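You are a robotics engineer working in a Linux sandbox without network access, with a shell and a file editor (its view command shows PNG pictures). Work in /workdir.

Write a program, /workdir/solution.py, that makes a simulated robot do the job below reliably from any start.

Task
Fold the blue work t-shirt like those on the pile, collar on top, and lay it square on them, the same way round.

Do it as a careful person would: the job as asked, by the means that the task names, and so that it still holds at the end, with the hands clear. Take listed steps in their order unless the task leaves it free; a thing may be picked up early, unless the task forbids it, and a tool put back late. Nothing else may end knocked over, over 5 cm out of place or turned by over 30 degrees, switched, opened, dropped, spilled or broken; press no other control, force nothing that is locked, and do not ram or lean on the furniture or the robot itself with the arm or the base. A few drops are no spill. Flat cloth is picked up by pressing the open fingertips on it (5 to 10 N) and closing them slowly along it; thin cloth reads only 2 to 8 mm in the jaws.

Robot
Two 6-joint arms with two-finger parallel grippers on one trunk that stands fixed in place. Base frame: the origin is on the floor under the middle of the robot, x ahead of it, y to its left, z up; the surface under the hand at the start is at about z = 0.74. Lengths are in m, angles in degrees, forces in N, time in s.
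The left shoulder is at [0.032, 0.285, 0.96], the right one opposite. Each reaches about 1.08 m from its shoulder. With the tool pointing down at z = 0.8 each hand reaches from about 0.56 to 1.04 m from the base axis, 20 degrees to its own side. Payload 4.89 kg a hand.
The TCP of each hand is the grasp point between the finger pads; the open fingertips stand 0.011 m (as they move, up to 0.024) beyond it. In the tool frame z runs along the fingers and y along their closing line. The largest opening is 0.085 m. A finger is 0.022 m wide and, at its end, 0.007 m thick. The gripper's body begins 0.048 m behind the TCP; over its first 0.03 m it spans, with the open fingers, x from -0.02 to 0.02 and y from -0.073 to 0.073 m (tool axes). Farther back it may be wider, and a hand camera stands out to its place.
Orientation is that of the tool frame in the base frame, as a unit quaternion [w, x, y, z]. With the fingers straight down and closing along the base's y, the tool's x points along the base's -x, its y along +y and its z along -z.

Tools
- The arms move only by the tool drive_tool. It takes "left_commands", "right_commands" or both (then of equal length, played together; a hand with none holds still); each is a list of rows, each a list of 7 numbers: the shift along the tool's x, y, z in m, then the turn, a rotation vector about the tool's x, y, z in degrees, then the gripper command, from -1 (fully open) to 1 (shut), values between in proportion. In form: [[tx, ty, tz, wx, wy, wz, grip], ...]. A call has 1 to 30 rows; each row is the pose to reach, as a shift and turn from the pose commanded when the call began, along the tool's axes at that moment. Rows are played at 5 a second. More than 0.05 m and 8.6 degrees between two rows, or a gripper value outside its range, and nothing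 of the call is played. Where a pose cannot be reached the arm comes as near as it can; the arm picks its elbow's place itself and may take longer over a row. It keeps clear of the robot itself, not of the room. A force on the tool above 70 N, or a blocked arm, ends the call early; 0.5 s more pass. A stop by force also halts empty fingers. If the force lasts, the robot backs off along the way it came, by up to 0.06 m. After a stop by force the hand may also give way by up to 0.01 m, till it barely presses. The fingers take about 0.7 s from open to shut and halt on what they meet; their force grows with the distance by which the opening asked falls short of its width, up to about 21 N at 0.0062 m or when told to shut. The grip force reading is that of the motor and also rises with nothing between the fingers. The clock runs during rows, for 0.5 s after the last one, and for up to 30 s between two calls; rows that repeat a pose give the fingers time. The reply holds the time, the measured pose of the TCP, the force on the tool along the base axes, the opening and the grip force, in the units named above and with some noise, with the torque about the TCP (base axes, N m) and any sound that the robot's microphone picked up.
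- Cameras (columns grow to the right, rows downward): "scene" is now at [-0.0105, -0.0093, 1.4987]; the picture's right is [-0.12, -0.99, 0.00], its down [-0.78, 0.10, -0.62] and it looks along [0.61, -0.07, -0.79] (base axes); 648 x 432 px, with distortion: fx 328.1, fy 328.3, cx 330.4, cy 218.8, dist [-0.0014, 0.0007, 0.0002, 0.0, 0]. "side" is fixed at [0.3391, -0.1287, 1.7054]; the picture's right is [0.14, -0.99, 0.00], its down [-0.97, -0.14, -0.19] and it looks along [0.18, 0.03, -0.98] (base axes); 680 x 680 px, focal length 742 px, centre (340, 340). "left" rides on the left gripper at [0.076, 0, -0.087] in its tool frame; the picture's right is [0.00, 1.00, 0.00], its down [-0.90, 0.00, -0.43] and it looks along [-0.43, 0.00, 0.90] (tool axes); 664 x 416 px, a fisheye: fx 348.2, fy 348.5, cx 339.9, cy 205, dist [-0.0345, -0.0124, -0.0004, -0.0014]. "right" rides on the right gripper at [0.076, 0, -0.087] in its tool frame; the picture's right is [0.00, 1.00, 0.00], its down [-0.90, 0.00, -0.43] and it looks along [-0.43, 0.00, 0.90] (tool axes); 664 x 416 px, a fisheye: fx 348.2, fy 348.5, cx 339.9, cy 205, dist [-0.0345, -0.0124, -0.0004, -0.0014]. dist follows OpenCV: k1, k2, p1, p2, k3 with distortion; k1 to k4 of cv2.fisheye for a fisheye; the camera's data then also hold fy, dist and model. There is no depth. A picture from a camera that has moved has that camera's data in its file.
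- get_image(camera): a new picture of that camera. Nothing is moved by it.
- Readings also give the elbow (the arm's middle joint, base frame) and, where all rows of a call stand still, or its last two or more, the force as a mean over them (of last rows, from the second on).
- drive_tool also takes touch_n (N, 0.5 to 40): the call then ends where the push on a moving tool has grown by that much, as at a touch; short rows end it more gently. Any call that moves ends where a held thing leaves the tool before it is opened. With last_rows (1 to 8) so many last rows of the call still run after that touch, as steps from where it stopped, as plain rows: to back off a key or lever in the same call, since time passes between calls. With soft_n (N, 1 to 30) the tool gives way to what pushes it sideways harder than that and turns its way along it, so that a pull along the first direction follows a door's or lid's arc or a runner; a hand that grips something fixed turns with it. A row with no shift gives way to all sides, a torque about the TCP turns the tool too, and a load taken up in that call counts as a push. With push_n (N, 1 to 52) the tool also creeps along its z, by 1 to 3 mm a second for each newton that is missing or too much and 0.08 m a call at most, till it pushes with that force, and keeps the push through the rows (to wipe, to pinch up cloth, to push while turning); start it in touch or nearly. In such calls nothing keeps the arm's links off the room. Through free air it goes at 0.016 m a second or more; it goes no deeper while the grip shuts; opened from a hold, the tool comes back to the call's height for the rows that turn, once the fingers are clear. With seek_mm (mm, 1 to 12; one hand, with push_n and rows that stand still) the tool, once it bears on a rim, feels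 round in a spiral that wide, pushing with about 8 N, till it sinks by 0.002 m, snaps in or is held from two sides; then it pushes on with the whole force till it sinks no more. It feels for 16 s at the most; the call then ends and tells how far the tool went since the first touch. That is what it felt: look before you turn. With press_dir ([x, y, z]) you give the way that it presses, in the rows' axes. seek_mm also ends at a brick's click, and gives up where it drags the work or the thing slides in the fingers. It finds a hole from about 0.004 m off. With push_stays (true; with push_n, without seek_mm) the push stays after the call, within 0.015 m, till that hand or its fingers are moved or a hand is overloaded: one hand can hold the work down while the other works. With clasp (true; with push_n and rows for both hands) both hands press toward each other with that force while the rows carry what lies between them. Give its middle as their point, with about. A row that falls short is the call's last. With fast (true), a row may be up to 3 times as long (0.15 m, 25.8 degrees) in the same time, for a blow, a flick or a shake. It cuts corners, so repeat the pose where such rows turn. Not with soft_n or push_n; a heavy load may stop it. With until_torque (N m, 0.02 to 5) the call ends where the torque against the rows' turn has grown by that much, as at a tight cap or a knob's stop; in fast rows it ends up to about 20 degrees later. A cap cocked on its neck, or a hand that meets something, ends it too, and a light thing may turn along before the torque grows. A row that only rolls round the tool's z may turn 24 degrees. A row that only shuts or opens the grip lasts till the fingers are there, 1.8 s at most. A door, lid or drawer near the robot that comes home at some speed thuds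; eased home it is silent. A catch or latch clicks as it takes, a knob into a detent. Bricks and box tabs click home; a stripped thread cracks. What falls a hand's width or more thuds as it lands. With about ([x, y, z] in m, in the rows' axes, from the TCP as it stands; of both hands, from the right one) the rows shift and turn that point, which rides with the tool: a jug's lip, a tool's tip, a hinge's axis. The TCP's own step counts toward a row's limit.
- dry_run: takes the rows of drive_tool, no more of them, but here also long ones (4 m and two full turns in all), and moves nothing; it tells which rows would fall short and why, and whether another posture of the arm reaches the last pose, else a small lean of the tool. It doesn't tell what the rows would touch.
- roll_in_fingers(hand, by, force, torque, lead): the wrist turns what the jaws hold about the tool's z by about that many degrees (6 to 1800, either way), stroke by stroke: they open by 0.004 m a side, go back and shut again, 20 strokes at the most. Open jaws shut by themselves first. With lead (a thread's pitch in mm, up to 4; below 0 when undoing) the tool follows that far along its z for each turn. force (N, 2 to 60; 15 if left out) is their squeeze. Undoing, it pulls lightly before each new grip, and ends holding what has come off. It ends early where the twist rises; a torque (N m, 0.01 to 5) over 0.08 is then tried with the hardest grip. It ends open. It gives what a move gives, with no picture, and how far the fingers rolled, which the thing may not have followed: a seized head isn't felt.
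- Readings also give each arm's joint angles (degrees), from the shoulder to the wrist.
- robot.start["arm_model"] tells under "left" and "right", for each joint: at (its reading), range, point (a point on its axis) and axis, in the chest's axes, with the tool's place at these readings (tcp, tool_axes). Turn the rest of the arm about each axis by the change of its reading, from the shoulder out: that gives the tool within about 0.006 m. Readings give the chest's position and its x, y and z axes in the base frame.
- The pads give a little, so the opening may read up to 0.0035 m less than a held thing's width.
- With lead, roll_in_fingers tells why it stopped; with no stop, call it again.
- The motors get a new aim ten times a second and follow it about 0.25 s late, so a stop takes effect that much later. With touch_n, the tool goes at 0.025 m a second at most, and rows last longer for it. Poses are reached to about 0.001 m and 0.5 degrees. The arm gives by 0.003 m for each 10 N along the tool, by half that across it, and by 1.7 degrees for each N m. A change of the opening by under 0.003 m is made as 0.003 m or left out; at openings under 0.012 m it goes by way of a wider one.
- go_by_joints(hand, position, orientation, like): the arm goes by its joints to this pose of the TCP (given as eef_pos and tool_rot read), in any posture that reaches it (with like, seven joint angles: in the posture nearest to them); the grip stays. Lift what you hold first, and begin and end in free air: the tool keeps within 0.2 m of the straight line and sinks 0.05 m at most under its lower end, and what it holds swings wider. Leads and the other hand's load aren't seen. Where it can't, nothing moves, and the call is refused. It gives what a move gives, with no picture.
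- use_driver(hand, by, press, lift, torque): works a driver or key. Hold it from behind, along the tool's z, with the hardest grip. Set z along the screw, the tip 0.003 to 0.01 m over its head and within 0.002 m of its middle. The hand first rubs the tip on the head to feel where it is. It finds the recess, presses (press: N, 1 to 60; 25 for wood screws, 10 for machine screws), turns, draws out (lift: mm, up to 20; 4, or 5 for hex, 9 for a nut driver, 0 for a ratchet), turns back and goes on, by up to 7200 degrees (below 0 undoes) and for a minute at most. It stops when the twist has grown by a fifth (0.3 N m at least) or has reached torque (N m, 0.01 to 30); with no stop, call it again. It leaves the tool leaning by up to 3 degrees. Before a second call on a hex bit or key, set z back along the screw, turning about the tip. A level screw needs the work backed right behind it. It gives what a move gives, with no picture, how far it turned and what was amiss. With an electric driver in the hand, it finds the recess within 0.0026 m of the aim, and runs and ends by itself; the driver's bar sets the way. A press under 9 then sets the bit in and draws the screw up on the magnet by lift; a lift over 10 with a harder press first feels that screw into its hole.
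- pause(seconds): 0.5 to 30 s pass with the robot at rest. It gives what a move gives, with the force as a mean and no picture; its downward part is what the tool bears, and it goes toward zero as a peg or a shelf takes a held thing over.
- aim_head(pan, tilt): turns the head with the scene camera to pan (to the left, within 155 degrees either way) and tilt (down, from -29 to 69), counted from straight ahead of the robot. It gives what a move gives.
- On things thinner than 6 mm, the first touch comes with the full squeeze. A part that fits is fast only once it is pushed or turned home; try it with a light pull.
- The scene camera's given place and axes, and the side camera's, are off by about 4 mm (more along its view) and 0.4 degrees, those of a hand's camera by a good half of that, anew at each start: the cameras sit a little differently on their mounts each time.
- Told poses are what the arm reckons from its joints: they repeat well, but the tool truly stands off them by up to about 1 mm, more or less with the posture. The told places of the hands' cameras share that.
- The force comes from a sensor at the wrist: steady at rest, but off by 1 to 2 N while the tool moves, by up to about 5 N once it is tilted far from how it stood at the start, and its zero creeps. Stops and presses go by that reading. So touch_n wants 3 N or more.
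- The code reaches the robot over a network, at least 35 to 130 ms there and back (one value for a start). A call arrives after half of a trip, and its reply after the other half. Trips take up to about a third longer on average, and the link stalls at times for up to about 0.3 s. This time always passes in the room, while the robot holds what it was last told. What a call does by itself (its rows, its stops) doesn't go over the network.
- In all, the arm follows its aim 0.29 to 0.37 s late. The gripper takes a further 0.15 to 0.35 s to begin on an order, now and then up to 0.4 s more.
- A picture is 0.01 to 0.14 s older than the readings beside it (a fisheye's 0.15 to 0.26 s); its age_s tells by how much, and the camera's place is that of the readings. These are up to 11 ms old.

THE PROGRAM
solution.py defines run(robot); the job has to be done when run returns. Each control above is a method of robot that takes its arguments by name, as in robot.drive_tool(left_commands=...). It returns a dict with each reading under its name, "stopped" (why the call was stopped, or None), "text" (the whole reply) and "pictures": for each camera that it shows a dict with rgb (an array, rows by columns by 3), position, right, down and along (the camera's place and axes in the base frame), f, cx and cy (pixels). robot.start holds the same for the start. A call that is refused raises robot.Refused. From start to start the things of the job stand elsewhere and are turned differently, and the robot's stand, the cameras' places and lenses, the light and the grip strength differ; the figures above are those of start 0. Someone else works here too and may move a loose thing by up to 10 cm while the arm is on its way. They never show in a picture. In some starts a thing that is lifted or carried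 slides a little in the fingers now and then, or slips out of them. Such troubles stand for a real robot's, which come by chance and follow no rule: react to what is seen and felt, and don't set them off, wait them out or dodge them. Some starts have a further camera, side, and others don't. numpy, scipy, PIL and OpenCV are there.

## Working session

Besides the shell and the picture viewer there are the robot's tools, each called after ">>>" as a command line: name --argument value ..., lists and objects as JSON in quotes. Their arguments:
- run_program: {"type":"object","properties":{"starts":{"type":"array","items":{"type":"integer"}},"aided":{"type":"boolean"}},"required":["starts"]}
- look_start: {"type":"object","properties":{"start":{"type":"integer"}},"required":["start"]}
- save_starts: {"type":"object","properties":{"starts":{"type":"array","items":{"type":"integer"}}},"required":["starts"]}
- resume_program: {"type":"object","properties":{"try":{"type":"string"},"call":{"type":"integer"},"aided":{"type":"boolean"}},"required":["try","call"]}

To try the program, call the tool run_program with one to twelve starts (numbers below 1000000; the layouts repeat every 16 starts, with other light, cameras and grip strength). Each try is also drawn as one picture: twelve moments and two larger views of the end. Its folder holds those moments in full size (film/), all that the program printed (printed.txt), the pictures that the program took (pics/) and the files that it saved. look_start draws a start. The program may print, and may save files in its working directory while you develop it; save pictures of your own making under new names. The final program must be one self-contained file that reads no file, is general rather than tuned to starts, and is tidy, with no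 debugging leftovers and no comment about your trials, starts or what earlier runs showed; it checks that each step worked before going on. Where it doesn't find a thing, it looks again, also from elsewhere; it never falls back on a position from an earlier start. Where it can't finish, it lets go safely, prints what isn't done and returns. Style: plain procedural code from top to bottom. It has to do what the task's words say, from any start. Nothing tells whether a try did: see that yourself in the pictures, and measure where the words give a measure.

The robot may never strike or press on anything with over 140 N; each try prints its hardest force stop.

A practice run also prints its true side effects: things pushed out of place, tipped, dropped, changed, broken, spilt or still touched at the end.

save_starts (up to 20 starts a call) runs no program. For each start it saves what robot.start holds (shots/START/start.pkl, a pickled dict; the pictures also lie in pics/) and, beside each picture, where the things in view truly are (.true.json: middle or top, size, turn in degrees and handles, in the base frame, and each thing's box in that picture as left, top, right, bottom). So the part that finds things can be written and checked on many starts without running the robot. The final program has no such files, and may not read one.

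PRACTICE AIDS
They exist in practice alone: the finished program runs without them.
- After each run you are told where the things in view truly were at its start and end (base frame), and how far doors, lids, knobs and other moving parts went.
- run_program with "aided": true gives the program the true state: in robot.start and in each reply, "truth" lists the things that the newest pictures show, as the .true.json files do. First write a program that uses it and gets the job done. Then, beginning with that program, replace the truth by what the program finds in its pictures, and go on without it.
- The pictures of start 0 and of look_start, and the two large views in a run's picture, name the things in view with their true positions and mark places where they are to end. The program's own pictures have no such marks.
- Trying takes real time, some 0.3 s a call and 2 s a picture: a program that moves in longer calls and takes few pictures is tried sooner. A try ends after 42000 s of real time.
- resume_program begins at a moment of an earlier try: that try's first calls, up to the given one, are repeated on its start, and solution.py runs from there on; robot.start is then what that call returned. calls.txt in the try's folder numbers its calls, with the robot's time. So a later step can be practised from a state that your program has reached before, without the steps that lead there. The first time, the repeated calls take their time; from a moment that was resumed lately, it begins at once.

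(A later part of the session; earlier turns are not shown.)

>>> run_program --starts '[0,1,2,3,5,6,8,9,11,13,14,15]' --aided true

```text
start 0: the program ran to its end; ended at 192 s after 116 calls; force stops 0; side effects: tee pile was pushed out of place; picture: runs/011_start0/film.png
truly, at the start (base frame, m): blue work t-shirt middle [0.54, -0.075, 0.781], its own corners (two of the hem, then the upper outer ends) [[0.399, -0.052, 0.742], [0.538, -0.056, 0.741], [0.467, -0.164, 0.743], [0.46, -0.007, 0.741]], the middle of its top edge [0.68, -0.062, 0.749], 13% lying open; folded blue work t-shirt middle [0.542, -0.512, 0.769], turned -89.0 degrees; folded blue work t-shirt middle [0.559, -0.508, 0.749], turned -92.0 degrees
truly, at the end (base frame, m): blue work t-shirt middle [0.774, 0.145, 0.754], its own corners (two of the hem, then the upper outer ends) [[0.864, 0.47, 0.742], [0.705, 0.493, 0.742], [0.76, -0.033, 0.741], [0.86, -0.026, 0.764]], the middle of its top edge [0.753, -0.148, 0.742], 39% lying open; folded blue work t-shirt middle [0.497, -0.41, 0.769], turned -61.0 degrees; folded blue work t-shirt middle [0.506, -0.409, 0.749], turned -65.0 degrees
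the pile cannot be made out

start 1: the program ran to its end; ended at 182 s after 100 calls; force stops 0; side effects: none; picture: runs/011_start1/film.png
truly, at the start (base frame, m): blue work t-shirt middle [0.53, 0.131, 0.781], its own corners (two of the hem, then the upper outer ends) [[0.387, 0.139, 0.742], [0.525, 0.149, 0.741], [0.466, 0.035, 0.743], [0.443, 0.19, 0.741]], the middle of its top edge [0.667, 0.158, 0.749], 13% lying open; folded blue work t-shirt middle [0.465, -0.241, 0.769], turned -71.0 degrees; folded blue work t-shirt middle [0.476, -0.235, 0.749], turned -74.0 degrees
truly, at the end (base frame, m): blue work t-shirt middle [0.698, 0.433, 0.745], its own corners (two of the hem, then the upper outer ends) [[0.638, 0.301, 0.757], [0.769, 0.021, 0.752], [0.452, 0.34, 0.741], [0.83, 0.771, 0.76]], the middle of its top edge [0.531, 0.668, 0.742], 72% lying open; folded blue work t-shirt middle [0.465, -0.241, 0.769], turned -71.0 degrees; folded blue work t-shirt middle [0.476, -0.235, 0.749], turned -74.0 degrees
the shirt could not be spread out

start 2: the program ran to its end; ended at 142 s after 88 calls; force stops 0; side effects: none; picture: runs/011_start2/film.png
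truly, at the start (base frame, m): blue work t-shirt middle [0.553, 0.116, 0.781], its own corners (two of the hem, then the upper outer ends) [[0.413, 0.092, 0.742], [0.545, 0.132, 0.741], [0.512, 0.008, 0.743], [0.456, 0.154, 0.741]], the middle of its top edge [0.682, 0.172, 0.749], 13% lying open; folded blue work t-shirt middle [0.532, -0.461, 0.769], turned -87.0 degrees; folded blue work t-shirt middle [0.548, -0.454, 0.749], turned -90.0 degrees
truly, at the end (base frame, m): blue work t-shirt middle [0.753, 0.021, 0.746], its own corners (two of the hem, then the upper outer ends) [[0.43, 0.239, 0.743], [0.446, -0.187, 0.742], [0.805, -0.16, 0.745], [0.896, 0.354, 0.756]], the middle of its top edge [0.802, 0.001, 0.746], 70% lying open; folded blue work t-shirt middle [0.532, -0.461, 0.769], turned -87.0 degrees; folded blue work t-shirt middle [0.548, -0.454, 0.749], turned -90.0 degrees
the shirt could not be spread out

start 3: the program ran to its end; ended at 88 s after 53 calls; force stops 0; side effects: none; picture: runs/011_start3/film.png
truly, at the start (base frame, m): blue work t-shirt middle [0.806, 0.199, 0.781], its own corners (two of the hem, then the upper outer ends) [[0.672, 0.247, 0.742], [0.807, 0.218, 0.741], [0.718, 0.125, 0.743], [0.74, 0.28, 0.741]], the middle of its top edge [0.946, 0.186, 0.749], 13% lying open
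truly, at the end (base frame, m): blue work t-shirt middle [0.806, 0.199, 0.781], its own corners (two of the hem, then the upper outer ends) [[0.672, 0.247, 0.742], [0.807, 0.218, 0.741], [0.718, 0.125, 0.743], [0.74, 0.28, 0.741]], the middle of its top edge [0.946, 0.186, 0.749], 13% lying open; folded blue work t-shirt middle [0.772, -0.385, 0.769], turned -92.0 degrees
the shirt could not be spread out

start 5: the program ran to its end; ended at 169 s after 109 calls; force stops 0; side effects: none; picture: runs/011_start5/film.png
truly, at the start (base frame, m): blue work t-shirt middle [0.486, 0.077, 0.781], its own corners (two of the hem, then the upper outer ends) [[0.345, 0.098, 0.742], [0.483, 0.095, 0.741], [0.414, -0.013, 0.743], [0.405, 0.144, 0.741]], the middle of its top edge [0.626, 0.091, 0.749], 13% lying open; folded blue work t-shirt middle [0.538, -0.479, 0.769], turned -95.0 degrees; folded blue work t-shirt middle [0.554, -0.482, 0.749], turned -98.0 degrees
truly, at the end (base frame, m): blue work t-shirt middle [0.688, 0.147, 0.747], its own corners (two of the hem, then the upper outer ends) [[0.739, 0.469, 0.745], [0.541, 0.478, 0.742], [0.378, -0.037, 0.742], [0.778, -0.018, 0.751]], the middle of its top edge [0.739, -0.156, 0.742], 70% lying open; folded blue work t-shirt middle [0.538, -0.479, 0.769], turned -95.0 degrees; folded blue work t-shirt middle [0.554, -0.482, 0.749], turned -98.0 degrees
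the near side slipped

start 6: the program ran to its end; ended at 189 s after 106 calls; force stops 0; side effects: none; picture: runs/011_start6/film.png
truly, at the start (base frame, m): blue work t-shirt middle [0.563, 0.177, 0.781], its own corners (two of the hem, then the upper outer ends) [[0.423, 0.207, 0.742], [0.561, 0.195, 0.741], [0.485, 0.092, 0.743], [0.486, 0.249, 0.741]], the middle of its top edge [0.703, 0.182, 0.749], 13% lying open; folded blue work t-shirt middle [0.538, -0.295, 0.769], turned -103.0 degrees; folded blue work t-shirt middle [0.553, -0.291, 0.749], turned -105.0 degrees
truly, at the end (base frame, m): blue work t-shirt middle [0.754, 0.225, 0.747], its own corners (two of the hem, then the upper outer ends) [[0.43, 0.495, 0.747], [0.517, 0.056, 0.741], [0.887, 0.103, 0.741], [0.91, 0.499, 0.752]], the middle of its top edge [0.895, 0.127, 0.761], 69% lying open; folded blue work t-shirt middle [0.538, -0.295, 0.769], turned -103.0 degrees; folded blue work t-shirt middle [0.553, -0.291, 0.749], turned -105.0 degrees
the shirt could not be spread out

start 8: the program ran to its end; ended at 184 s after 101 calls; force stops 0; side effects: none; picture: runs/011_start8/film.png
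truly, at the start (base frame, m): blue work t-shirt middle [0.531, 0.072, 0.781], its own corners (two of the hem, then the upper outer ends) [[0.391, 0.048, 0.742], [0.523, 0.089, 0.741], [0.491, -0.036, 0.743], [0.433, 0.11, 0.741]], the middle of its top edge [0.66, 0.129, 0.749], 13% lying open
truly, at the end (base frame, m): blue work t-shirt middle [0.691, 0.213, 0.747], its own corners (two of the hem, then the upper outer ends) [[0.8, 0.624, 0.748], [0.486, 0.369, 0.745], [0.639, -0.062, 0.756], [0.46, 0.26, 0.746]], the middle of its top edge [0.655, -0.056, 0.742], 52% lying open; folded blue work t-shirt middle [0.42, -0.468, 0.769], turned -83.0 degrees; folded blue work t-shirt middle [0.434, -0.455, 0.749], turned -86.0 degrees
the shirt could not be spread out

start 9: the program ran to its end; ended at 145 s after 88 calls; force stops 0; side effects: none; picture: runs/011_start9/film.png
truly, at the start (base frame, m): blue work t-shirt middle [0.567, -0.054, 0.781], its own corners (two of the hem, then the upper outer ends) [[0.425, -0.042, 0.742], [0.563, -0.036, 0.741], [0.501, -0.148, 0.743], [0.482, 0.007, 0.741]], the middle of its top edge [0.706, -0.03, 0.749], 13% lying open; folded blue work t-shirt middle [0.607, -0.564, 0.769], turned -104.0 degrees; folded blue work t-shirt middle [0.622, -0.558, 0.749], turned -107.0 degrees
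truly, at the end (base frame, m): blue work t-shirt middle [0.782, 0.101, 0.746], its own corners (two of the hem, then the upper outer ends) [[0.485, -0.107, 0.742], [0.472, 0.311, 0.742], [0.911, 0.438, 0.759], [0.907, -0.243, 0.745]], the middle of its top edge [0.812, 0.099, 0.746], 71% lying open; folded blue work t-shirt middle [0.607, -0.564, 0.769], turned -104.0 degrees; folded blue work t-shirt middle [0.622, -0.558, 0.749], turned -107.0 degrees
the shirt could not be spread out

start 11: the program ran to its end; ended at 149 s after 89 calls; force stops 0; side effects: none; picture: runs/011_start11/film.png
truly, at the start (base frame, m): blue work t-shirt middle [0.591, 0.018, 0.781], its own corners (two of the hem, then the upper outer ends) [[0.451, -0.006, 0.742], [0.583, 0.035, 0.741], [0.551, -0.09, 0.743], [0.493, 0.056, 0.741]], the middle of its top edge [0.72, 0.076, 0.749], 13% lying open; folded blue work t-shirt middle [0.626, -0.464, 0.769], turned -73.0 degrees; folded blue work t-shirt middle [0.638, -0.456, 0.749], turned -75.0 degrees
truly, at the end (base frame, m): blue work t-shirt middle [0.713, 0.21, 0.75], its own corners (two of the hem, then the upper outer ends) [[0.713, -0.084, 0.753], [0.614, -0.054, 0.75], [0.442, 0.301, 0.741], [0.735, 0.393, 0.763]], the middle of its top edge [0.771, 0.385, 0.742], 62% lying open; folded blue work t-shirt middle [0.626, -0.464, 0.769], turned -73.0 degrees; folded blue work t-shirt middle [0.638, -0.456, 0.749], turned -75.0 degrees
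the shirt could not be spread out

start 13: the program ran to its end; ended at 153 s after 91 calls; force stops 0; side effects: none; picture: runs/011_start13/film.png
truly, at the start (base frame, m): blue work t-shirt middle [0.548, -0.001, 0.781], its own corners (two of the hem, then the upper outer ends) [[0.407, 0.019, 0.742], [0.545, 0.017, 0.741], [0.477, -0.092, 0.743], [0.466, 0.065, 0.741]], the middle of its top edge [0.688, 0.015, 0.749], 13% lying open; folded blue work t-shirt middle [0.592, -0.432, 0.769], turned -77.0 degrees
truly, at the end (base frame, m): blue work t-shirt middle [0.775, 0.113, 0.746], its own corners (two of the hem, then the upper outer ends) [[0.64, 0.399, 0.76], [0.792, 0.326, 0.758], [0.769, -0.122, 0.75], [0.441, 0.023, 0.743]], the middle of its top edge [0.761, -0.162, 0.742], 65% lying open; folded blue work t-shirt middle [0.592, -0.432, 0.769], turned -77.0 degrees; folded blue work t-shirt middle [0.604, -0.42, 0.749], turned -79.0 degrees
the shirt could not be spread out

start 14: the program ran to its end; ended at 182 s after 100 calls; force stops 0; side effects: none; picture: runs/011_start14/film.png
truly, at the start (base frame, m): blue work t-shirt middle [0.704, -0.127, 0.781], its own corners (two of the hem, then the upper outer ends) [[0.561, -0.127, 0.742], [0.698, -0.11, 0.741], [0.645, -0.227, 0.743], [0.614, -0.073, 0.741]], the middle of its top edge [0.84, -0.094, 0.749], 13% lying open; folded blue work t-shirt middle [0.727, -0.581, 0.769], turned -73.0 degrees; folded blue work t-shirt middle [0.739, -0.572, 0.749], turned -76.0 degrees
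truly, at the end (base frame, m): blue work t-shirt middle [0.857, -0.002, 0.746], its own corners (two of the hem, then the upper outer ends) [[0.622, 0.206, 0.748], [0.604, -0.246, 0.742], [0.949, -0.175, 0.749], [0.951, 0.182, 0.76]], the middle of its top edge [1.075, 0.004, 0.756], 74% lying open
the shirt could not be spread out

start 15: the program ran to its end; ended at 178 s after 104 calls; force stops 0; side effects: none; picture: runs/011_start15/film.png
truly, at the start (base frame, m): blue work t-shirt middle [0.524, 0.122, 0.781], its own corners (two of the hem, then the upper outer ends) [[0.39, 0.17, 0.742], [0.525, 0.141, 0.741], [0.436, 0.048, 0.743], [0.458, 0.203, 0.741]], the middle of its top edge [0.664, 0.109, 0.749], 13% lying open; folded blue work t-shirt middle [0.574, -0.375, 0.769], turned -77.0 degrees; folded blue work t-shirt middle [0.587, -0.362, 0.749], turned -80.0 degrees
truly, at the end (base frame, m): blue work t-shirt middle [0.769, 0.253, 0.747], its own corners (two of the hem, then the upper outer ends) [[0.784, 0.451, 0.769], [0.785, 0.628, 0.754], [0.418, 0.285, 0.741], [0.933, -0.037, 0.773]], the middle of its top edge [0.662, 0.007, 0.742], 70% lying open; folded blue work t-shirt middle [0.574, -0.375, 0.769], turned -77.0 degrees; folded blue work t-shirt middle [0.587, -0.362, 0.749], turned -80.0 degrees
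the shirt could not be spread out
```

```bash
cd /workdir && ls runs/011_start0 && for k in 0 1 2 3 5 6 8 9 11 13 14 15; do echo "=== $k"; grep -E "^(variant|hanging|collars|target|TROUBLE|tips|flat|half|strip|pile seen|close)|>>" runs/011_start$k/log.txt | cut -c1-230; done
```

```text
calls.txt
d001_laid.png
d002_laid.png
d003_laid.png
d004_flat.png
d005_half.png
d006_strip.png
d007_trouble.png
film
film.png
log.txt
p001_scene.pkl
p002_left.pkl
p003_right.pkl
p004_scene.pkl
p005_scene.pkl
p006_right.pkl
p007_scene.pkl
p008_right.pkl
p009_right.pkl
p010_scene.pkl
p011_scene.pkl
p012_left.pkl
p013_scene.pkl
p014_scene.pkl
p015_right.pkl
p016_scene.pkl
p017_scene.pkl
p018_left.pkl
p019_scene.pkl
p020_scene.pkl
p021_right.pkl
p022_left.pkl
p023_scene.pkl
p024_left.pkl
p025_right.pkl
p026_scene.pkl
p027_left.pkl
p028_right.pkl
p029_scene.pkl
p030_right.pkl
p031_right.pkl
p032_right.pkl
p033_scene.pkl
p034_right.pkl
p035_right.pkl
p036_right.pkl
p037_scene.pkl
pics
printed.txt
solution.py
=== 0
variant 0 {'shake': 0, 'tuck_width': 0.04, 'wipe': 0, 'final': (0.04, 0.016, 0.047, 0)}
tips [(-134, 63), (-75, 28), (-37, 117), (-9, 85), (0, 112), (-39, 17), (-4, 50), (115, 16), (79, 45), (-3, 11), (9, 14), (32, -5)]
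target right [0.457, -0.146] [0.991, -0.135] 0.02 -> [0.474, -0.147] [0.987, -0.16]
hanging 0.688 0 0.0
target left [0.624, 0.158] [0.0, -1.0] 0.045 -> [0.597, 0.137] [0.028, -1.0]
   >> stopped in row 3 (right hand): the force on the tool changed by as much as was asked; the commanded pose now lies on the row's line, as far along as the tool got
hanging 0.424 0 0.657
collars [6.3] offers [('side', ['right', 'left']), ('any', ['right']), ('any', ['left'])] chosen any ['right']
target right [0.412, 0.089] [1.0, 0.0] 0.045 -> [0.409, 0.082] [0.963, 0.269]
   >> stopped in row 3 (left hand): the force on the tool changed by as much as was asked; the commanded pose now lies on the row's line, as far along as the tool got
hanging 0.544 3 0.54
collars [] offers [('any', ['left']), ('any', ['right'])] chosen any ['left']
target left [0.422, 0.01] [1.0, 0.0] 0.045 -> [0.423, 0.01] [1.0, -0.008]
   >> stopped in row 4 (left hand): the force on the tool changed by as much as was asked; the commanded pose now lies on the row's line, as far along as the tool got
hanging 0.556 0 0.611
collars [8.1] offers [('side', ['right', 'left']), ('shoulders', ['left', 'right']), ('shoulders', ['left', 'right']), ('any', ['right']), ('any', ['left'])] chosen side ['right', 'left']
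target right [0.488, -0.039] [0.807, 0.59] 0 -> [0.485, -0.041] [0.807, 0.59]
target left [0.754, 0.425] [0.11, -0.994] 0.045 -> [0.774, 0.403] [0.06, -0.998]
   >> stopped in row 4 (left hand): the force on the tool changed by as much as was asked; the commanded pose now lies on the row's line, as far along as the tool got
hanging 0.552 204 0.575
close collars [(7.6, [0.755, -0.162, 87.6])] [0.729, -0.169, 89.94]
flat [0.755, -0.162, 90.76] length 0.655 skew -2.709 corner [0.526, 0.5]
close collars [(8.9, [0.758, -0.17, 93.094])] [0.755, -0.162, 90.76]
half [0.758, -0.17, 90.76] far top -0.178 length 0.646
close collars [(8.4, [0.755, -0.166, 87.689])] [0.758, -0.17, 90.76]
strip [0.755, -0.166, 90.76] {'left': (np.float64(0.17202592592592594), 0.047), 'right': (np.float64(-0.10904560185185194), 0.047)}
pile seen [0.663, -0.516, 0.634] 0.275 [([0.542, -0.512, 0.769], 1.0), ([0.559, -0.508, 0.749], -2.0)]
pile seen [0.665, -0.514, 1.184] 0.276 [([0.542, -0.512, 0.769], 1.0), ([0.559, -0.508, 0.749], -2.0)]
TROUBLE the pile cannot be made out
=== 1
variant 1 {'shake': 1, 'tuck_width': 0.04, 'wipe': 0, 'final': (0.06, 0.026, 0.055, 0)}
tips [(-131, 63), (-111, 26), (-87, 20), (-68, 30), (-2, 83), (-47, 12), (5, 106), (1, 50), (-23, 15), (116, 16), (81, 43), (22, 26), (12, 9), (36, -12)]
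target right [0.454, 0.055] [0.999, -0.047] 0.02 -> [0.472, 0.053] [0.998, -0.056]
hanging 0.704 0 0.0
target left [0.624, 0.452] [0.0, -1.0] 0.045 -> [0.609, 0.442] [-0.069, -0.998]
   >> stopped in row 3 (left hand): the force on the tool changed by as much as was asked; the commanded pose now lies on the row's line, as far along as the tool got
hanging 0.448 0 0.677
collars [] offers [('any', ['right']), ('any', ['left'])] chosen any ['left']
target left [0.412, 0.412] [1.0, 0.0] 0.045 -> [0.421, 0.416] [0.97, 0.242]
   >> stopped in row 4 (left hand): the force on the tool changed by as much as was asked; the commanded pose now lies on the row's line, as far along as the tool got
hanging 0.616 227 0.576
collars [] offers [('any', ['right']), ('any', ['left'])] chosen any ['left']
target left [0.352, 0.335] [1.0, 0.0] 0.045 -> [0.36, 0.339] [0.969, 0.247]
   >> stopped in row 5 (left hand): the force on the tool changed by as much as was asked; the commanded pose now lies on the row's line, as far along as the tool got
hanging 0.46 0 0.665
collars [] offers [('any', ['right']), ('any', ['left'])] chosen any ['left']
target left [0.421, 0.415] [1.0, 0.0] 0.045 -> [0.43, 0.441] [1.0, -0.024]
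   >> stopped in row 3 (left hand): the force on the tool changed by as much as was asked; the commanded pose now lies on the row's line, as far along as the tool got
hanging 0.492 134 0.56
collars [] offers [('any', ['right']), ('any', ['left'])] chosen any ['left']
target left [0.426, 0.416] [1.0, 0.0] 0.045 ->
hanging 0.708 0 0.0
target left [0.536, 0.468] [0.0, -1.0] 0.045 -> [0.518, 0.46] [0.126, -0.992]
   >> stopped in row 3 (right hand): the force on the tool changed by as much as was asked; the commanded pose now lies on the row's line, as far along as the tool got
hanging 0.46 0 0.691
TROUBLE the shirt could not be spread out
=== 2
variant 2 {'shake': 0, 'tuck_width': 0.03, 'wipe': 0, 'final': (0.05, 0.03, 0.06, 40)}
tips [(-123, 65), (-144, 25), (-76, 23), (-51, 29), (14, 89), (131, 14), (22, 105), (-26, 10), (19, 50), (-7, 24), (109, 15), (90, 32), (41, 25), (21, -12), (30, -17)]
target right [0.497, 0.027] [0.99, 0.142] 0.02 -> [0.514, 0.028] [0.988, 0.153]
hanging 0.72 0 0.0
target left [0.591, 0.155] [0.0, -1.0] 0.045 -> [0.574, 0.14] [0.004, -1.0]
   >> stopped in row 3 (left hand): the force on the tool changed by as much as was asked; the commanded pose now lies on the row's line, as far along as the tool got
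hanging 0.4 0 0.665
collars [3.4] offers [('any', ['right']), ('any', ['left'])] chosen any ['right']
target right [0.412, 0.166] [1.0, 0.0] 0.045 -> [0.42, 0.155] [0.95, 0.313]
   >> stopped in row 3 (right hand): the force on the tool changed by as much as was asked; the commanded pose now lies on the row's line, as far along as the tool got
hanging 0.528 0 0.513
collars [0.9] offers [('any', ['left']), ('any', ['right'])] chosen any ['left']
target left [0.43, 0.021] [1.0, 0.0] 0.045 -> [0.437, 0.036] [1.0, 0.008]
   >> stopped in row 4 (right hand): the force on the tool changed by as much as was asked; the commanded pose now lies on the row's line, as far along as the tool got
hanging 0.564 0 0.575
collars [4.4] offers [('side', ['right']), ('shoulders', ['left', 'right']), ('shoulders', ['left', 'right']), ('any', ['right']), ('any', ['left'])] chosen side ['right']
target right [0.867, -0.146] [0.137, 0.991] 0 -> [0.869, -0.134] [0.137, 0.991]
   >> stopped in row 2 (right hand): the force on the tool changed by as much as was asked; the commanded pose now lies on the row's line, as far along as the tool got
hanging 0.524 0 0.53
collars [4.7] offers [('any', ['left']), ('any', ['right'])] chosen any ['left']
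target left [0.42, -0.015] [1.0, 0.0] 0.045 -> [0.426, -0.019] [0.994, -0.111]
   >> stopped in row 3 (left hand): the force on the tool changed by as much as was asked; the commanded pose now lies on the row's line, as far along as the tool got
hanging 0.52 0 0.536
TROUBLE the shirt could not be spread out
=== 3
variant 3 {'shake': 1, 'tuck_width': 0.03, 'wipe': 0, 'final': (0.04, 0.016, 0.047, 0)}
   >> right hand out of reach, approached as far as the arm can: row 9 (row 9: joint 3 at its end (1 is at the shoulder); short by 0.016 m and 1.0 degrees)
   >> right hand out of reach, approached as far as the arm can: row 1 (row 1: joint 3 at its end (1 is at the shoulder); short by 0.015 m and 0.0 degrees)
tips [(-36, 81), (-15, 100), (100, 50), (89, 9), (70, -5)]
target left [0.963, 0.158] [-0.961, -0.277] 0.02 ->
collars [] offers [] chosen None None
   >> right hand out of reach, approached as far as the arm can: row 11 (row 11: joint 3 at its end (1 is at the shoulder); short by 0.013 m and 0.0 degrees)
tips [(-33, 79), (-15, 109), (98, 49), (65, -11)]
target left [0.964, 0.16] [-0.946, -0.325] 0.02 ->
collars [] offers [] chosen None None
   >> right hand out of reach, approached as far as the arm can: row 11 (row 11: joint 3 at its end (1 is at the shoulder); short by 0.013 m and 0.0 degrees)
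tips [(-34, 80), (-79, 13), (-16, 105), (101, 53), (68, -9)]
target left [0.963, 0.161] [-0.946, -0.325] 0.02 ->
collars [0.7] offers [] chosen None None
   >> right hand out of reach, approached as far as the arm can: row 11 (row 11: joint 3 at its end (1 is at the shoulder); short by 0.014 m and 0.0 degrees)
tips [(-36, 73), (-79, 16), (-16, 105), (100, 47), (70, -5)]
target left [0.961, 0.159] [-0.963, -0.27] 0.02 ->
collars [] offers [] chosen None None
   >> right hand out of reach, approached as far as the arm can: row 11 (row 11: joint 3 at its end (1 is at the shoulder); short by 0.013 m and 0.0 degrees)
tips [(-75, 18), (-33, 79), (-14, 111), (99, 43), (69, -6)]
target right [0.918, 0.122] [-0.219, 0.976] 0.02 ->
TROUBLE the shirt could not be spread out
=== 5
variant 4 {'shake': 0, 'tuck_width': 0.04, 'wipe': 0.03, 'final': (0.06, 0.026, 0.055, 0)}
tips [(-135, 66), (-94, 18), (-71, 26), (-8, 85), (-52, 11), (1, 115), (-3, 54), (-27, 14), (114, 16), (73, 41), (17, 27), (7, 8), (32, -7)]
target right [0.404, 0.006] [0.996, -0.093] 0.02 -> [0.423, 0.004] [0.994, -0.109]
hanging 0.728 0 0.0
target left [0.59, 0.134] [0.0, -1.0] 0.045 -> [0.575, 0.117] [0.001, -1.0]
   >> stopped in row 2 (right hand): the force on the tool changed by as much as was asked; the commanded pose now lies on the row's line, as far along as the tool got
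hanging 0.42 0 0.674
collars [2.4] offers [('any', ['right']), ('any', ['left'])] chosen any ['right']
target right [0.403, 0.146] [1.0, 0.0] 0.045 -> [0.409, 0.139] [0.948, 0.319]
   >> stopped in row 3 (left hand): the force on the tool changed by as much as was asked; the commanded pose now lies on the row's line, as far along as the tool got
hanging 0.544 66 0.539
collars [] offers [('any', ['left']), ('any', ['right'])] chosen any ['left']
target left [0.394, 0.054] [1.0, 0.0] 0.045 -> [0.402, 0.057] [1.0, 0.017]
   >> stopped in row 4 (right hand): the force on the tool changed by as much as was asked; the commanded pose now lies on the row's line, as far along as the tool got
hanging 0.532 0 0.594
collars [6.8] offers [('side', ['right', 'left']), ('shoulders', ['left', 'right']), ('shoulders', ['left', 'right']), ('any', ['right']), ('any', ['left'])] chosen side ['right', 'left']
target right [0.824, -0.137] [0.3, 0.954] 0 -> [0.827, -0.128] [0.3, 0.954]
target left [0.945, 0.377] [-0.812, -0.584] 0.045 -> [0.904, 0.389] [-0.641, -0.767]
   >> stopped in row 3 (left hand): the force on the tool changed by as much as was asked; the commanded pose now lies on the row's line, as far along as the tool got
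hanging 0.512 0 0.527
collars [6.2] offers [('side', ['right', 'left']), ('any', ['left']), ('any', ['right'])] chosen side ['right', 'left']
target right [0.536, -0.153] [0.619, 0.785] 0 -> [0.538, -0.151] [0.619, 0.785]
target left [0.707, 0.395] [0.53, -0.848] 0.045 -> [0.708, 0.376] [0.498, -0.867]
   >> stopped in row 3 (right hand): the force on the tool changed by as much as was asked; the commanded pose now lies on the row's line, as far along as the tool got
hanging 0.54 222 0.55
close collars [(6.9, [0.723, -0.164, 92.723])] [0.695, -0.169, 90.042]
flat [0.723, -0.164, 94.059] length 0.65 skew -3.531 corner [0.457, 0.482]
close collars [(5.4, [0.736, -0.167, 95.025])] [0.723, -0.164, 94.059]
half [0.736, -0.167, 94.059] far top -0.189 length 0.654
   >> left hand out of reach, approached as far as the arm can: row 11 (row 11: joint 6 at its end (1 is at the shoulder); short by 0.009 m and 10.0 degrees)
   >> left hand out of reach, approached as far as the arm can: row 1 (row 1: joint 6 at its end (1 is at the shoulder); short by 0.009 m and 8.0 degrees)
TROUBLE the near side slipped
=== 6
variant 5 {'shake': 1, 'tuck_width': 0.04, 'wipe': 0.03, 'final': (0.05, 0.03, 0.06, 40)}
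tips [(-139, 66), (-97, 16), (-79, 33), (-40, 102), (-12, 86), (-59, 12), (-3, 109), (-8, 50), (-43, 10), (110, 20), (75, 44), (15, 28), (-7, -7), (4, -5), (29, -14)]
target right [0.478, 0.113] [0.973, -0.229] 0.02 -> [0.495, 0.108] [0.977, -0.211]
hanging 0.552 0 0.0
target left [0.6, 0.462] [0.0, -1.0] 0.045 -> [0.563, 0.45] [0.259, -0.966]
   >> stopped in row 4 (right hand): the force on the tool changed by as much as was asked; the commanded pose now lies on the row's line, as far along as the tool got
hanging 0.404 27 0.575
collars [] offers [('any', ['right']), ('any', ['left'])] chosen any ['right']
   >> right hand out of reach, approached as far as the arm can: row 8 (row 8: the arm would meet the other arm; short by 0.023 m and 0.0 degrees)
   >> right hand out of reach, approached as far as the arm can: row 1 (row 1: the arm would meet the other arm; short by 0.023 m and 0.0 degrees)
   >> right hand out of reach, approached as far as the arm can: row 1 (row 1: the arm would meet the other arm; short by 0.019 m and 0.0 degrees)
hanging 0.636 14 0.0
target right [0.621, 0.258] [0.0, 1.0] 0.045 -> [0.642, 0.265] [-0.179, 0.984]
   >> stopped in row 3 (right hand): the force on the tool changed by as much as was asked; the commanded pose now lies on the row's line, as far along as the tool got
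hanging 0.424 38 0.595
collars [1.4] offers [('any', ['left']), ('any', ['right'])] chosen any ['left']
target left [0.421, 0.192] [1.0, 0.0] 0.045 -> [0.423, 0.191] [0.998, 0.067]
   >> stopped in row 3 (right hand): the force on the tool changed by as much as was asked; the commanded pose now lies on the row's line, as far along as the tool got
hanging 0.628 3 0.444
collars [] offers [('any', ['right']), ('any', ['left'])] chosen any ['right']
target right [0.433, 0.195] [1.0, 0.0] 0.045 -> [0.434, 0.194] [1.0, -0.021]
   >> stopped in row 4 (left hand): the force on the tool changed by as much as was asked; the commanded pose now lies on the row's line, as far along as the tool got
hanging 0.496 0 0.615
collars [8.5, 2.0] offers [('any', ['left']), ('any', ['right'])] chosen any ['left']
target left [0.445, 0.191] [1.0, 0.0] 0.045 -> [0.448, 0.19] [1.0, 0.012]
   >> stopped in row 3 (left hand): the force on the tool changed by as much as was asked; the commanded pose now lies on the row's line, as far along as the tool got
hanging 0.54 130 0.483
TROUBLE the shirt could not be spread out
=== 8
variant 7 {'shake': 1, 'tuck_width': 0.03, 'wipe': 0.03, 'final': (0.06, 0.026, 0.055, 0)}
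tips [(-123, 66), (-143, 26), (-79, 16), (-52, 33), (131, 16), (14, 84), (20, 66), (22, 109), (-7, 25), (110, 22), (86, 30), (29, 15), (21, 4), (41, 24)]
target right [0.473, -0.02] [0.984, 0.176] 0.02 -> [0.492, -0.016] [0.992, 0.127]
hanging 0.724 0 0.0
target left [0.619, 0.176] [0.0, -1.0] 0.045 -> [0.608, 0.153] [-0.01, -1.0]
   >> stopped in row 3 (left hand): the force on the tool changed by as much as was asked; the commanded pose now lies on the row's line, as far along as the tool got
hanging 0.432 0 0.673
collars [5.0] offers [('any', ['right']), ('any', ['left'])] chosen any ['right']
target right [0.406, 0.165] [1.0, 0.0] 0.045 -> [0.413, 0.133] [0.929, 0.371]
   >> stopped in row 3 (left hand): the force on the tool changed by as much as was asked; the commanded pose now lies on the row's line, as far along as the tool got
hanging 0.524 0 0.562
collars [] offers [('any', ['left']), ('any', ['right'])] chosen any ['left']
target left [0.403, 0.044] [1.0, 0.0] 0.045 -> [0.414, 0.037] [1.0, -0.005]
   >> stopped in row 3 (left hand): the force on the tool changed by as much as was asked; the commanded pose now lies on the row's line, as far along as the tool got
hanging 0.572 0 0.538
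collars [6.9] offers [('shoulders', ['left', 'right']), ('shoulders', ['left', 'right']), ('any', ['right']), ('any', ['left'])] chosen shoulders ['left', 'right']
target left [0.429, 0.005] [0.731, 0.683] 0 -> [0.432, 0.007] [0.731, 0.683]
target right [0.801, -0.116] [-0.228, 0.974] 0 -> [0.802, -0.121] [-0.228, 0.974]
   >> stopped in row 2 (right hand): the force on the tool changed by as much as was asked; the commanded pose now lies on the row's line, as far along as the tool got
hanging 0.716 288 0.371
collars [1.4, 1.3] offers [('side', ['left']), ('any', ['right']), ('any', ['left'])] chosen side ['left']
   >> left hand out of reach, approached as far as the arm can: row 12 (row 12: the arm would meet the other arm; short by 0.015 m and 4.0 degrees)
target left [0.453, -0.119] [0.766, 0.643] 0.045 ->
hanging 0.832 35 0.0
target left [0.497, 0.065] [0.0, -1.0] 0.045 -> [0.492, 0.041] [-0.203, -0.979]
   >> stopped in row 2 (right hand): the force on the tool changed by as much as was asked; the commanded pose now lies on the row's line, as far along as the tool got
hanging 0.376 0 0.764
TROUBLE the shirt could not be spread out
=== 9
variant 8 {'shake': 0, 'tuck_width': 0.04, 'wipe': 0, 'final': (0.05, 0.03, 0.06, 40)}
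tips [(-131, 65), (-89, 15), (-73, 28), (-4, 84), (5, 109), (-27, 18), (118, 20), (80, 46), (35, -4)]
target right [0.494, -0.124] [0.995, -0.103] 0.02 -> [0.511, -0.127] [0.999, -0.049]
hanging 0.788 69 0.0
target left [0.649, 0.014] [0.0, -1.0] 0.045 -> [0.635, 0.006] [-0.061, -0.998]
   >> stopped in row 2 (right hand): the force on the tool changed by as much as was asked; the commanded pose now lies on the row's line, as far along as the tool got
hanging 0.388 0 0.708
collars [2.1] offers [('any', ['right']), ('any', ['left'])] chosen any ['right']
target right [0.502, 0.184] [1.0, 0.0] 0.045 -> [0.51, 0.19] [0.955, 0.296]
   >> stopped in row 4 (left hand): the force on the tool changed by as much as was asked; the commanded pose now lies on the row's line, as far along as the tool got
hanging 0.516 51 0.444
collars [1.0, 0.9] offers [('any', ['left']), ('any', ['right'])] chosen any ['left']
target left [0.454, 0.034] [1.0, 0.0] 0.045 -> [0.457, 0.049] [1.0, 0.007]
   >> stopped in row 5 (right hand): the force on the tool changed by as much as was asked; the commanded pose now lies on the row's line, as far along as the tool got
hanging 0.544 0 0.627
collars [3.0, 1.5] offers [('any', ['right']), ('any', ['left'])] chosen any ['right']
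target right [0.487, 0.118] [1.0, 0.0] 0.045 -> [0.49, 0.12] [0.973, -0.231]
   >> stopped in row 5 (right hand): the force on the tool changed by as much as was asked; the commanded pose now lies on the row's line, as far along as the tool got
hanging 0.536 279 0.644
collars [] offers [('any', ['left']), ('any', ['right'])] chosen any ['left']
target left [0.454, 0.17] [1.0, 0.0] 0.045 -> [0.457, 0.172] [0.97, -0.245]
   >> stopped in row 3 (left hand): the force on the tool changed by as much as was asked; the commanded pose now lies on the row's line, as far along as the tool got
hanging 0.508 0 0.686
TROUBLE the shirt could not be spread out
=== 11
variant 9 {'shake': 1, 'tuck_width': 0.04, 'wipe': 0, 'final': (0.04, 0.016, 0.047, 0)}
tips [(-123, 69), (-100, 27), (-79, 16), (-52, 32), (-14, 66), (15, 88), (96, 47), (23, 111), (21, 57), (-23, 9), (33, 19), (42, 28), (24, -9), (57, -9)]
target right [0.537, -0.071] [0.993, 0.114] 0.02 -> [0.556, -0.068] [0.991, 0.133]
hanging 0.748 0 0.0
target left [0.654, 0.216] [0.0, -1.0] 0.045 -> [0.625, 0.191] [0.206, -0.979]
   >> stopped in row 3 (right hand): the force on the tool changed by as much as was asked; the commanded pose now lies on the row's line, as far along as the tool got
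hanging 0.444 0 0.704
collars [] offers [('any', ['right']), ('any', ['left'])] chosen any ['right']
target right [0.46, 0.249] [1.0, 0.0] 0.045 -> [0.464, 0.255] [0.969, 0.248]
   >> stopped in row 3 (left hand): the force on the tool changed by as much as was asked; the commanded pose now lies on the row's line, as far along as the tool got
hanging 0.548 39 0.493
collars [] offers [('any', ['left']), ('any', ['right'])] chosen any ['left']
target left [0.43, 0.132] [1.0, 0.0] 0.045 -> [0.436, 0.133] [1.0, 0.008]
   >> stopped in row 4 (left hand): the force on the tool changed by as much as was asked; the commanded pose now lies on the row's line, as far along as the tool got
hanging 0.5 0 0.611
collars [8.3] offers [('shoulders', ['left', 'right']), ('shoulders', ['left', 'right']), ('any', ['right']), ('any', ['left'])] chosen shoulders ['left', 'right']
target left [0.456, 0.062] [0.823, 0.569] 0 -> [0.46, 0.065] [0.823, 0.569]
target right [0.796, -0.125] [0.0, 1.0] 0 -> [0.796, -0.096] [0.0, 1.0]
   >> stopped in row 2 (right hand): the force on the tool changed by as much as was asked; the commanded pose now lies on the row's line, as far along as the tool got
hanging 0.608 234 0.354
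collars [] offers [('side', ['left']), ('any', ['right']), ('any', ['left'])] chosen any ['right']
target right [0.424, 0.032] [1.0, 0.0] 0.045 -> [0.431, 0.033] [1.0, 0.0]
   >> stopped in row 4 (right hand): the force on the tool changed by as much as was asked; the commanded pose now lies on the row's line, as far along as the tool got
hanging 0.48 0 0.63
TROUBLE the shirt could not be spread out
=== 13
variant 10 {'shake': 0, 'tuck_width': 0.03, 'wipe': 0, 'final': (0.06, 0.026, 0.055, 0)}
tips [(-135, 68), (-154, 27), (-90, 23), (-72, 30), (-7, 89), (2, 110), (-48, 9), (-3, 54), (134, 22), (-28, 22), (113, 23), (74, 46), (18, 22), (-1, -10), (9, -15)]
target right [0.47, -0.068] [0.982, -0.19] 0.02 -> [0.489, -0.072] [0.991, -0.132]
   >> stopped in row 4 (right hand): the held thing left the tool; the commanded pose is now the measured one
collars [2.8, 1.7, 0.8] offers [] chosen None None
tips [(-117, 60), (-131, 27), (-157, 22), (-69, 48), (-93, 11), (-3, 90), (3, 89), (-50, 7), (6, 112), (133, 20), (-29, 18), (9, 40), (9, 34), (107, 16), (-8, 15), (86, 28), (23, 25), (54, 18), (-13, -47)]
target right [0.488, -0.113] [0.73, 0.684] 0.02 -> [0.499, -0.096] [0.66, 0.751]
hanging 0.724 43 0.0
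target left [0.551, 0.107] [0.0, -1.0] 0.045 -> [0.569, 0.097] [-0.379, -0.925]
   >> stopped in row 2 (right hand): the force on the tool changed by as much as was asked; the commanded pose now lies on the row's line, as far along as the tool got
hanging 0.344 0 0.634
collars [3.1] offers [('any', ['right']), ('any', ['left'])] chosen any ['right']
target right [0.424, 0.294] [1.0, 0.0] 0.045 -> [0.44, 0.292] [0.998, 0.06]
   >> stopped in row 3 (right hand): the force on the tool changed by as much as was asked; the commanded pose now lies on the row's line, as far along as the tool got
hanging 0.596 0 0.381
collars [1.3] offers [('any', ['left']), ('any', ['right'])] chosen any ['left']
target left [0.406, 0.018] [1.0, 0.0] 0.045 -> [0.422, 0.024] [1.0, 0.004]
   >> stopped in row 3 (left hand): the force on the tool changed by as much as was asked; the commanded pose now lies on the row's line, as far along as the tool got
hanging 0.58 0 0.558
collars [6.3] offers [('side', ['right']), ('shoulders', ['left', 'right']), ('shoulders', ['left', 'right']), ('any', ['right']), ('any', ['left'])] chosen side ['right']
target right [0.822, -0.083] [-0.151, 0.989] 0 -> [0.821, -0.073] [-0.151, 0.989]
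   >> stopped in row 3 (left hand): the force on the tool changed by as much as was asked; the commanded pose now lies on the row's line, as far along as the tool got
hanging 0.524 0 0.541
TROUBLE the shirt could not be spread out
=== 14
variant 11 {'shake': 1, 'tuck_width': 0.03, 'wipe': 0, 'final': (0.05, 0.03, 0.06, 40)}
tips [(-127, 69), (-80, 19), (-67, 31), (-28, 110), (0, 82), (9, 113), (5, 52), (122, 24), (-33, 7), (86, 50), (16, 14), (24, 22), (6, 1), (40, -2)]
target right [0.634, -0.209] [1.0, -0.01] 0.02 -> [0.652, -0.209] [0.999, -0.038]
   >> stopped in row 5 (right hand): the held thing left the tool; the commanded pose is now the measured one
hanging 0.728 0 0.0
target left [0.605, 0.044] [0.0, -1.0] 0.045 -> [0.59, 0.035] [-0.037, -0.999]
   >> stopped in row 2 (right hand): the force on the tool changed by as much as was asked; the commanded pose now lies on the row's line, as far along as the tool got
hanging 0.416 0 0.678
collars [] offers [('any', ['right']), ('any', ['left'])] chosen any ['right']
target right [0.496, 0.082] [1.0, 0.0] 0.045 -> [0.499, 0.081] [0.977, 0.215]
   >> stopped in row 2 (right hand): the force on the tool changed by as much as was asked; the commanded pose now lies on the row's line, as far along as the tool got
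hanging 0.636 117 0.503
collars [] offers [('any', ['left']), ('any', ['right'])] chosen any ['left']
target left [0.532, 0.152] [1.0, 0.0] 0.045 ->
hanging 0.736 7 0.0
target left [0.632, 0.038] [0.0, -1.0] 0.045 -> [0.653, 0.036] [0.078, -0.997]
   >> stopped in row 2 (right hand): the force on the tool changed by as much as was asked; the commanded pose now lies on the row's line, as far along as the tool got
hanging 0.544 0 0.673
collars [] offers [('any', ['right']), ('any', ['left'])] chosen any ['right']
target right [0.546, 0.099] [1.0, 0.0] 0.045 -> [0.554, 0.114] [1.0, 0.028]
   >> stopped in row 3 (right hand): the force on the tool changed by as much as was asked; the commanded pose now lies on the row's line, as far along as the tool got
hanging 0.58 0 0.558
collars [5.8, 1.5] offers [('shoulders', ['left', 'right']), ('shoulders', ['left', 'right']), ('any', ['left']), ('any', ['right'])] chosen shoulders ['left', 'right']
target left [0.958, 0.322] [-0.053, -0.999] 0 -> [0.958, 0.314] [-0.053, -0.999]
target right [0.602, 0.133] [0.761, -0.649] 0 -> [0.606, 0.13] [0.761, -0.649]
   >> stopped in row 2 (right hand): the force on the tool changed by as much as was asked; the commanded pose now lies on the row's line, as far along as the tool got
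hanging 0.62 171 0.381
TROUBLE the shirt could not be spread out
=== 15
variant 6 {'shake': 0, 'tuck_width': 0.03, 'wipe': 0.03, 'final': (0.04, 0.016, 0.047, 0)}
tips [(-146, 73), (-128, 27), (-107, 19), (-165, 25), (-83, 29), (-19, 87), (-63, 13), (-10, 113), (-14, 49), (124, 22), (4, 25), (98, 17), (63, 44), (-3, 4), (20, -11)]
target right [0.431, 0.071] [0.946, -0.324] 0.02 -> [0.449, 0.065] [0.935, -0.355]
hanging 0.784 0 0.0
target left [0.625, 0.209] [0.0, -1.0] 0.045 -> [0.595, 0.189] [0.217, -0.976]
   >> stopped in row 2 (right hand): the force on the tool changed by as much as was asked; the commanded pose now lies on the row's line, as far along as the tool got
hanging 0.4 0 0.72
collars [1.1] offers [('any', ['right']), ('any', ['left'])] chosen any ['right']
   >> right hand out of reach, approached as far as the arm can: row 9 (row 9: the arm would meet the other arm; short by 0.022 m and 0.0 degrees)
   >> right hand out of reach, approached as far as the arm can: row 1 (row 1: the arm would meet the other arm; short by 0.021 m and 0.0 degrees)
   >> right hand out of reach, approached as far as the arm can: row 1 (row 1: the arm would meet the other arm; short by 0.021 m and 0.0 degrees)
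hanging 0.58 0 0.0
target right [0.617, 0.186] [0.0, 1.0] 0.045 -> [0.617, 0.191] [-0.414, 0.91]
   >> stopped in row 2 (left hand): the force on the tool changed by as much as was asked; the commanded pose now lies on the row's line, as far along as the tool got
hanging 0.516 0 0.523
collars [] offers [('any', ['left']), ('any', ['right'])] chosen any ['left']
target left [0.49, 0.359] [1.0, 0.0] 0.045 -> [0.502, 0.358] [0.971, 0.24]
   >> stopped in row 7 (left hand): the force on the tool changed by as much as was asked; the commanded pose now lies on the row's line, as far along as the tool got
hanging 0.456 41 0.749
collars [] offers [('any', ['right']), ('any', ['left'])] chosen any ['right']
target right [0.416, 0.197] [1.0, 0.0] 0.045 -> [0.432, 0.173] [1.0, 0.014]
   >> stopped in row 3 (left hand): the force on the tool changed by as much as was asked; the commanded pose now lies on the row's line, as far along as the tool got
hanging 0.516 0 0.667
collars [] offers [('any', ['left']), ('any', ['right'])] chosen any ['left']
target left [0.418, 0.227] [1.0, 0.0] 0.045 -> [0.434, 0.228] [1.0, 0.024]
   >> stopped in row 4 (left hand): the force on the tool changed by as much as was asked; the commanded pose now lies on the row's line, as far along as the tool got
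hanging 0.548 234 0.591
TROUBLE the shirt could not be spread out
```

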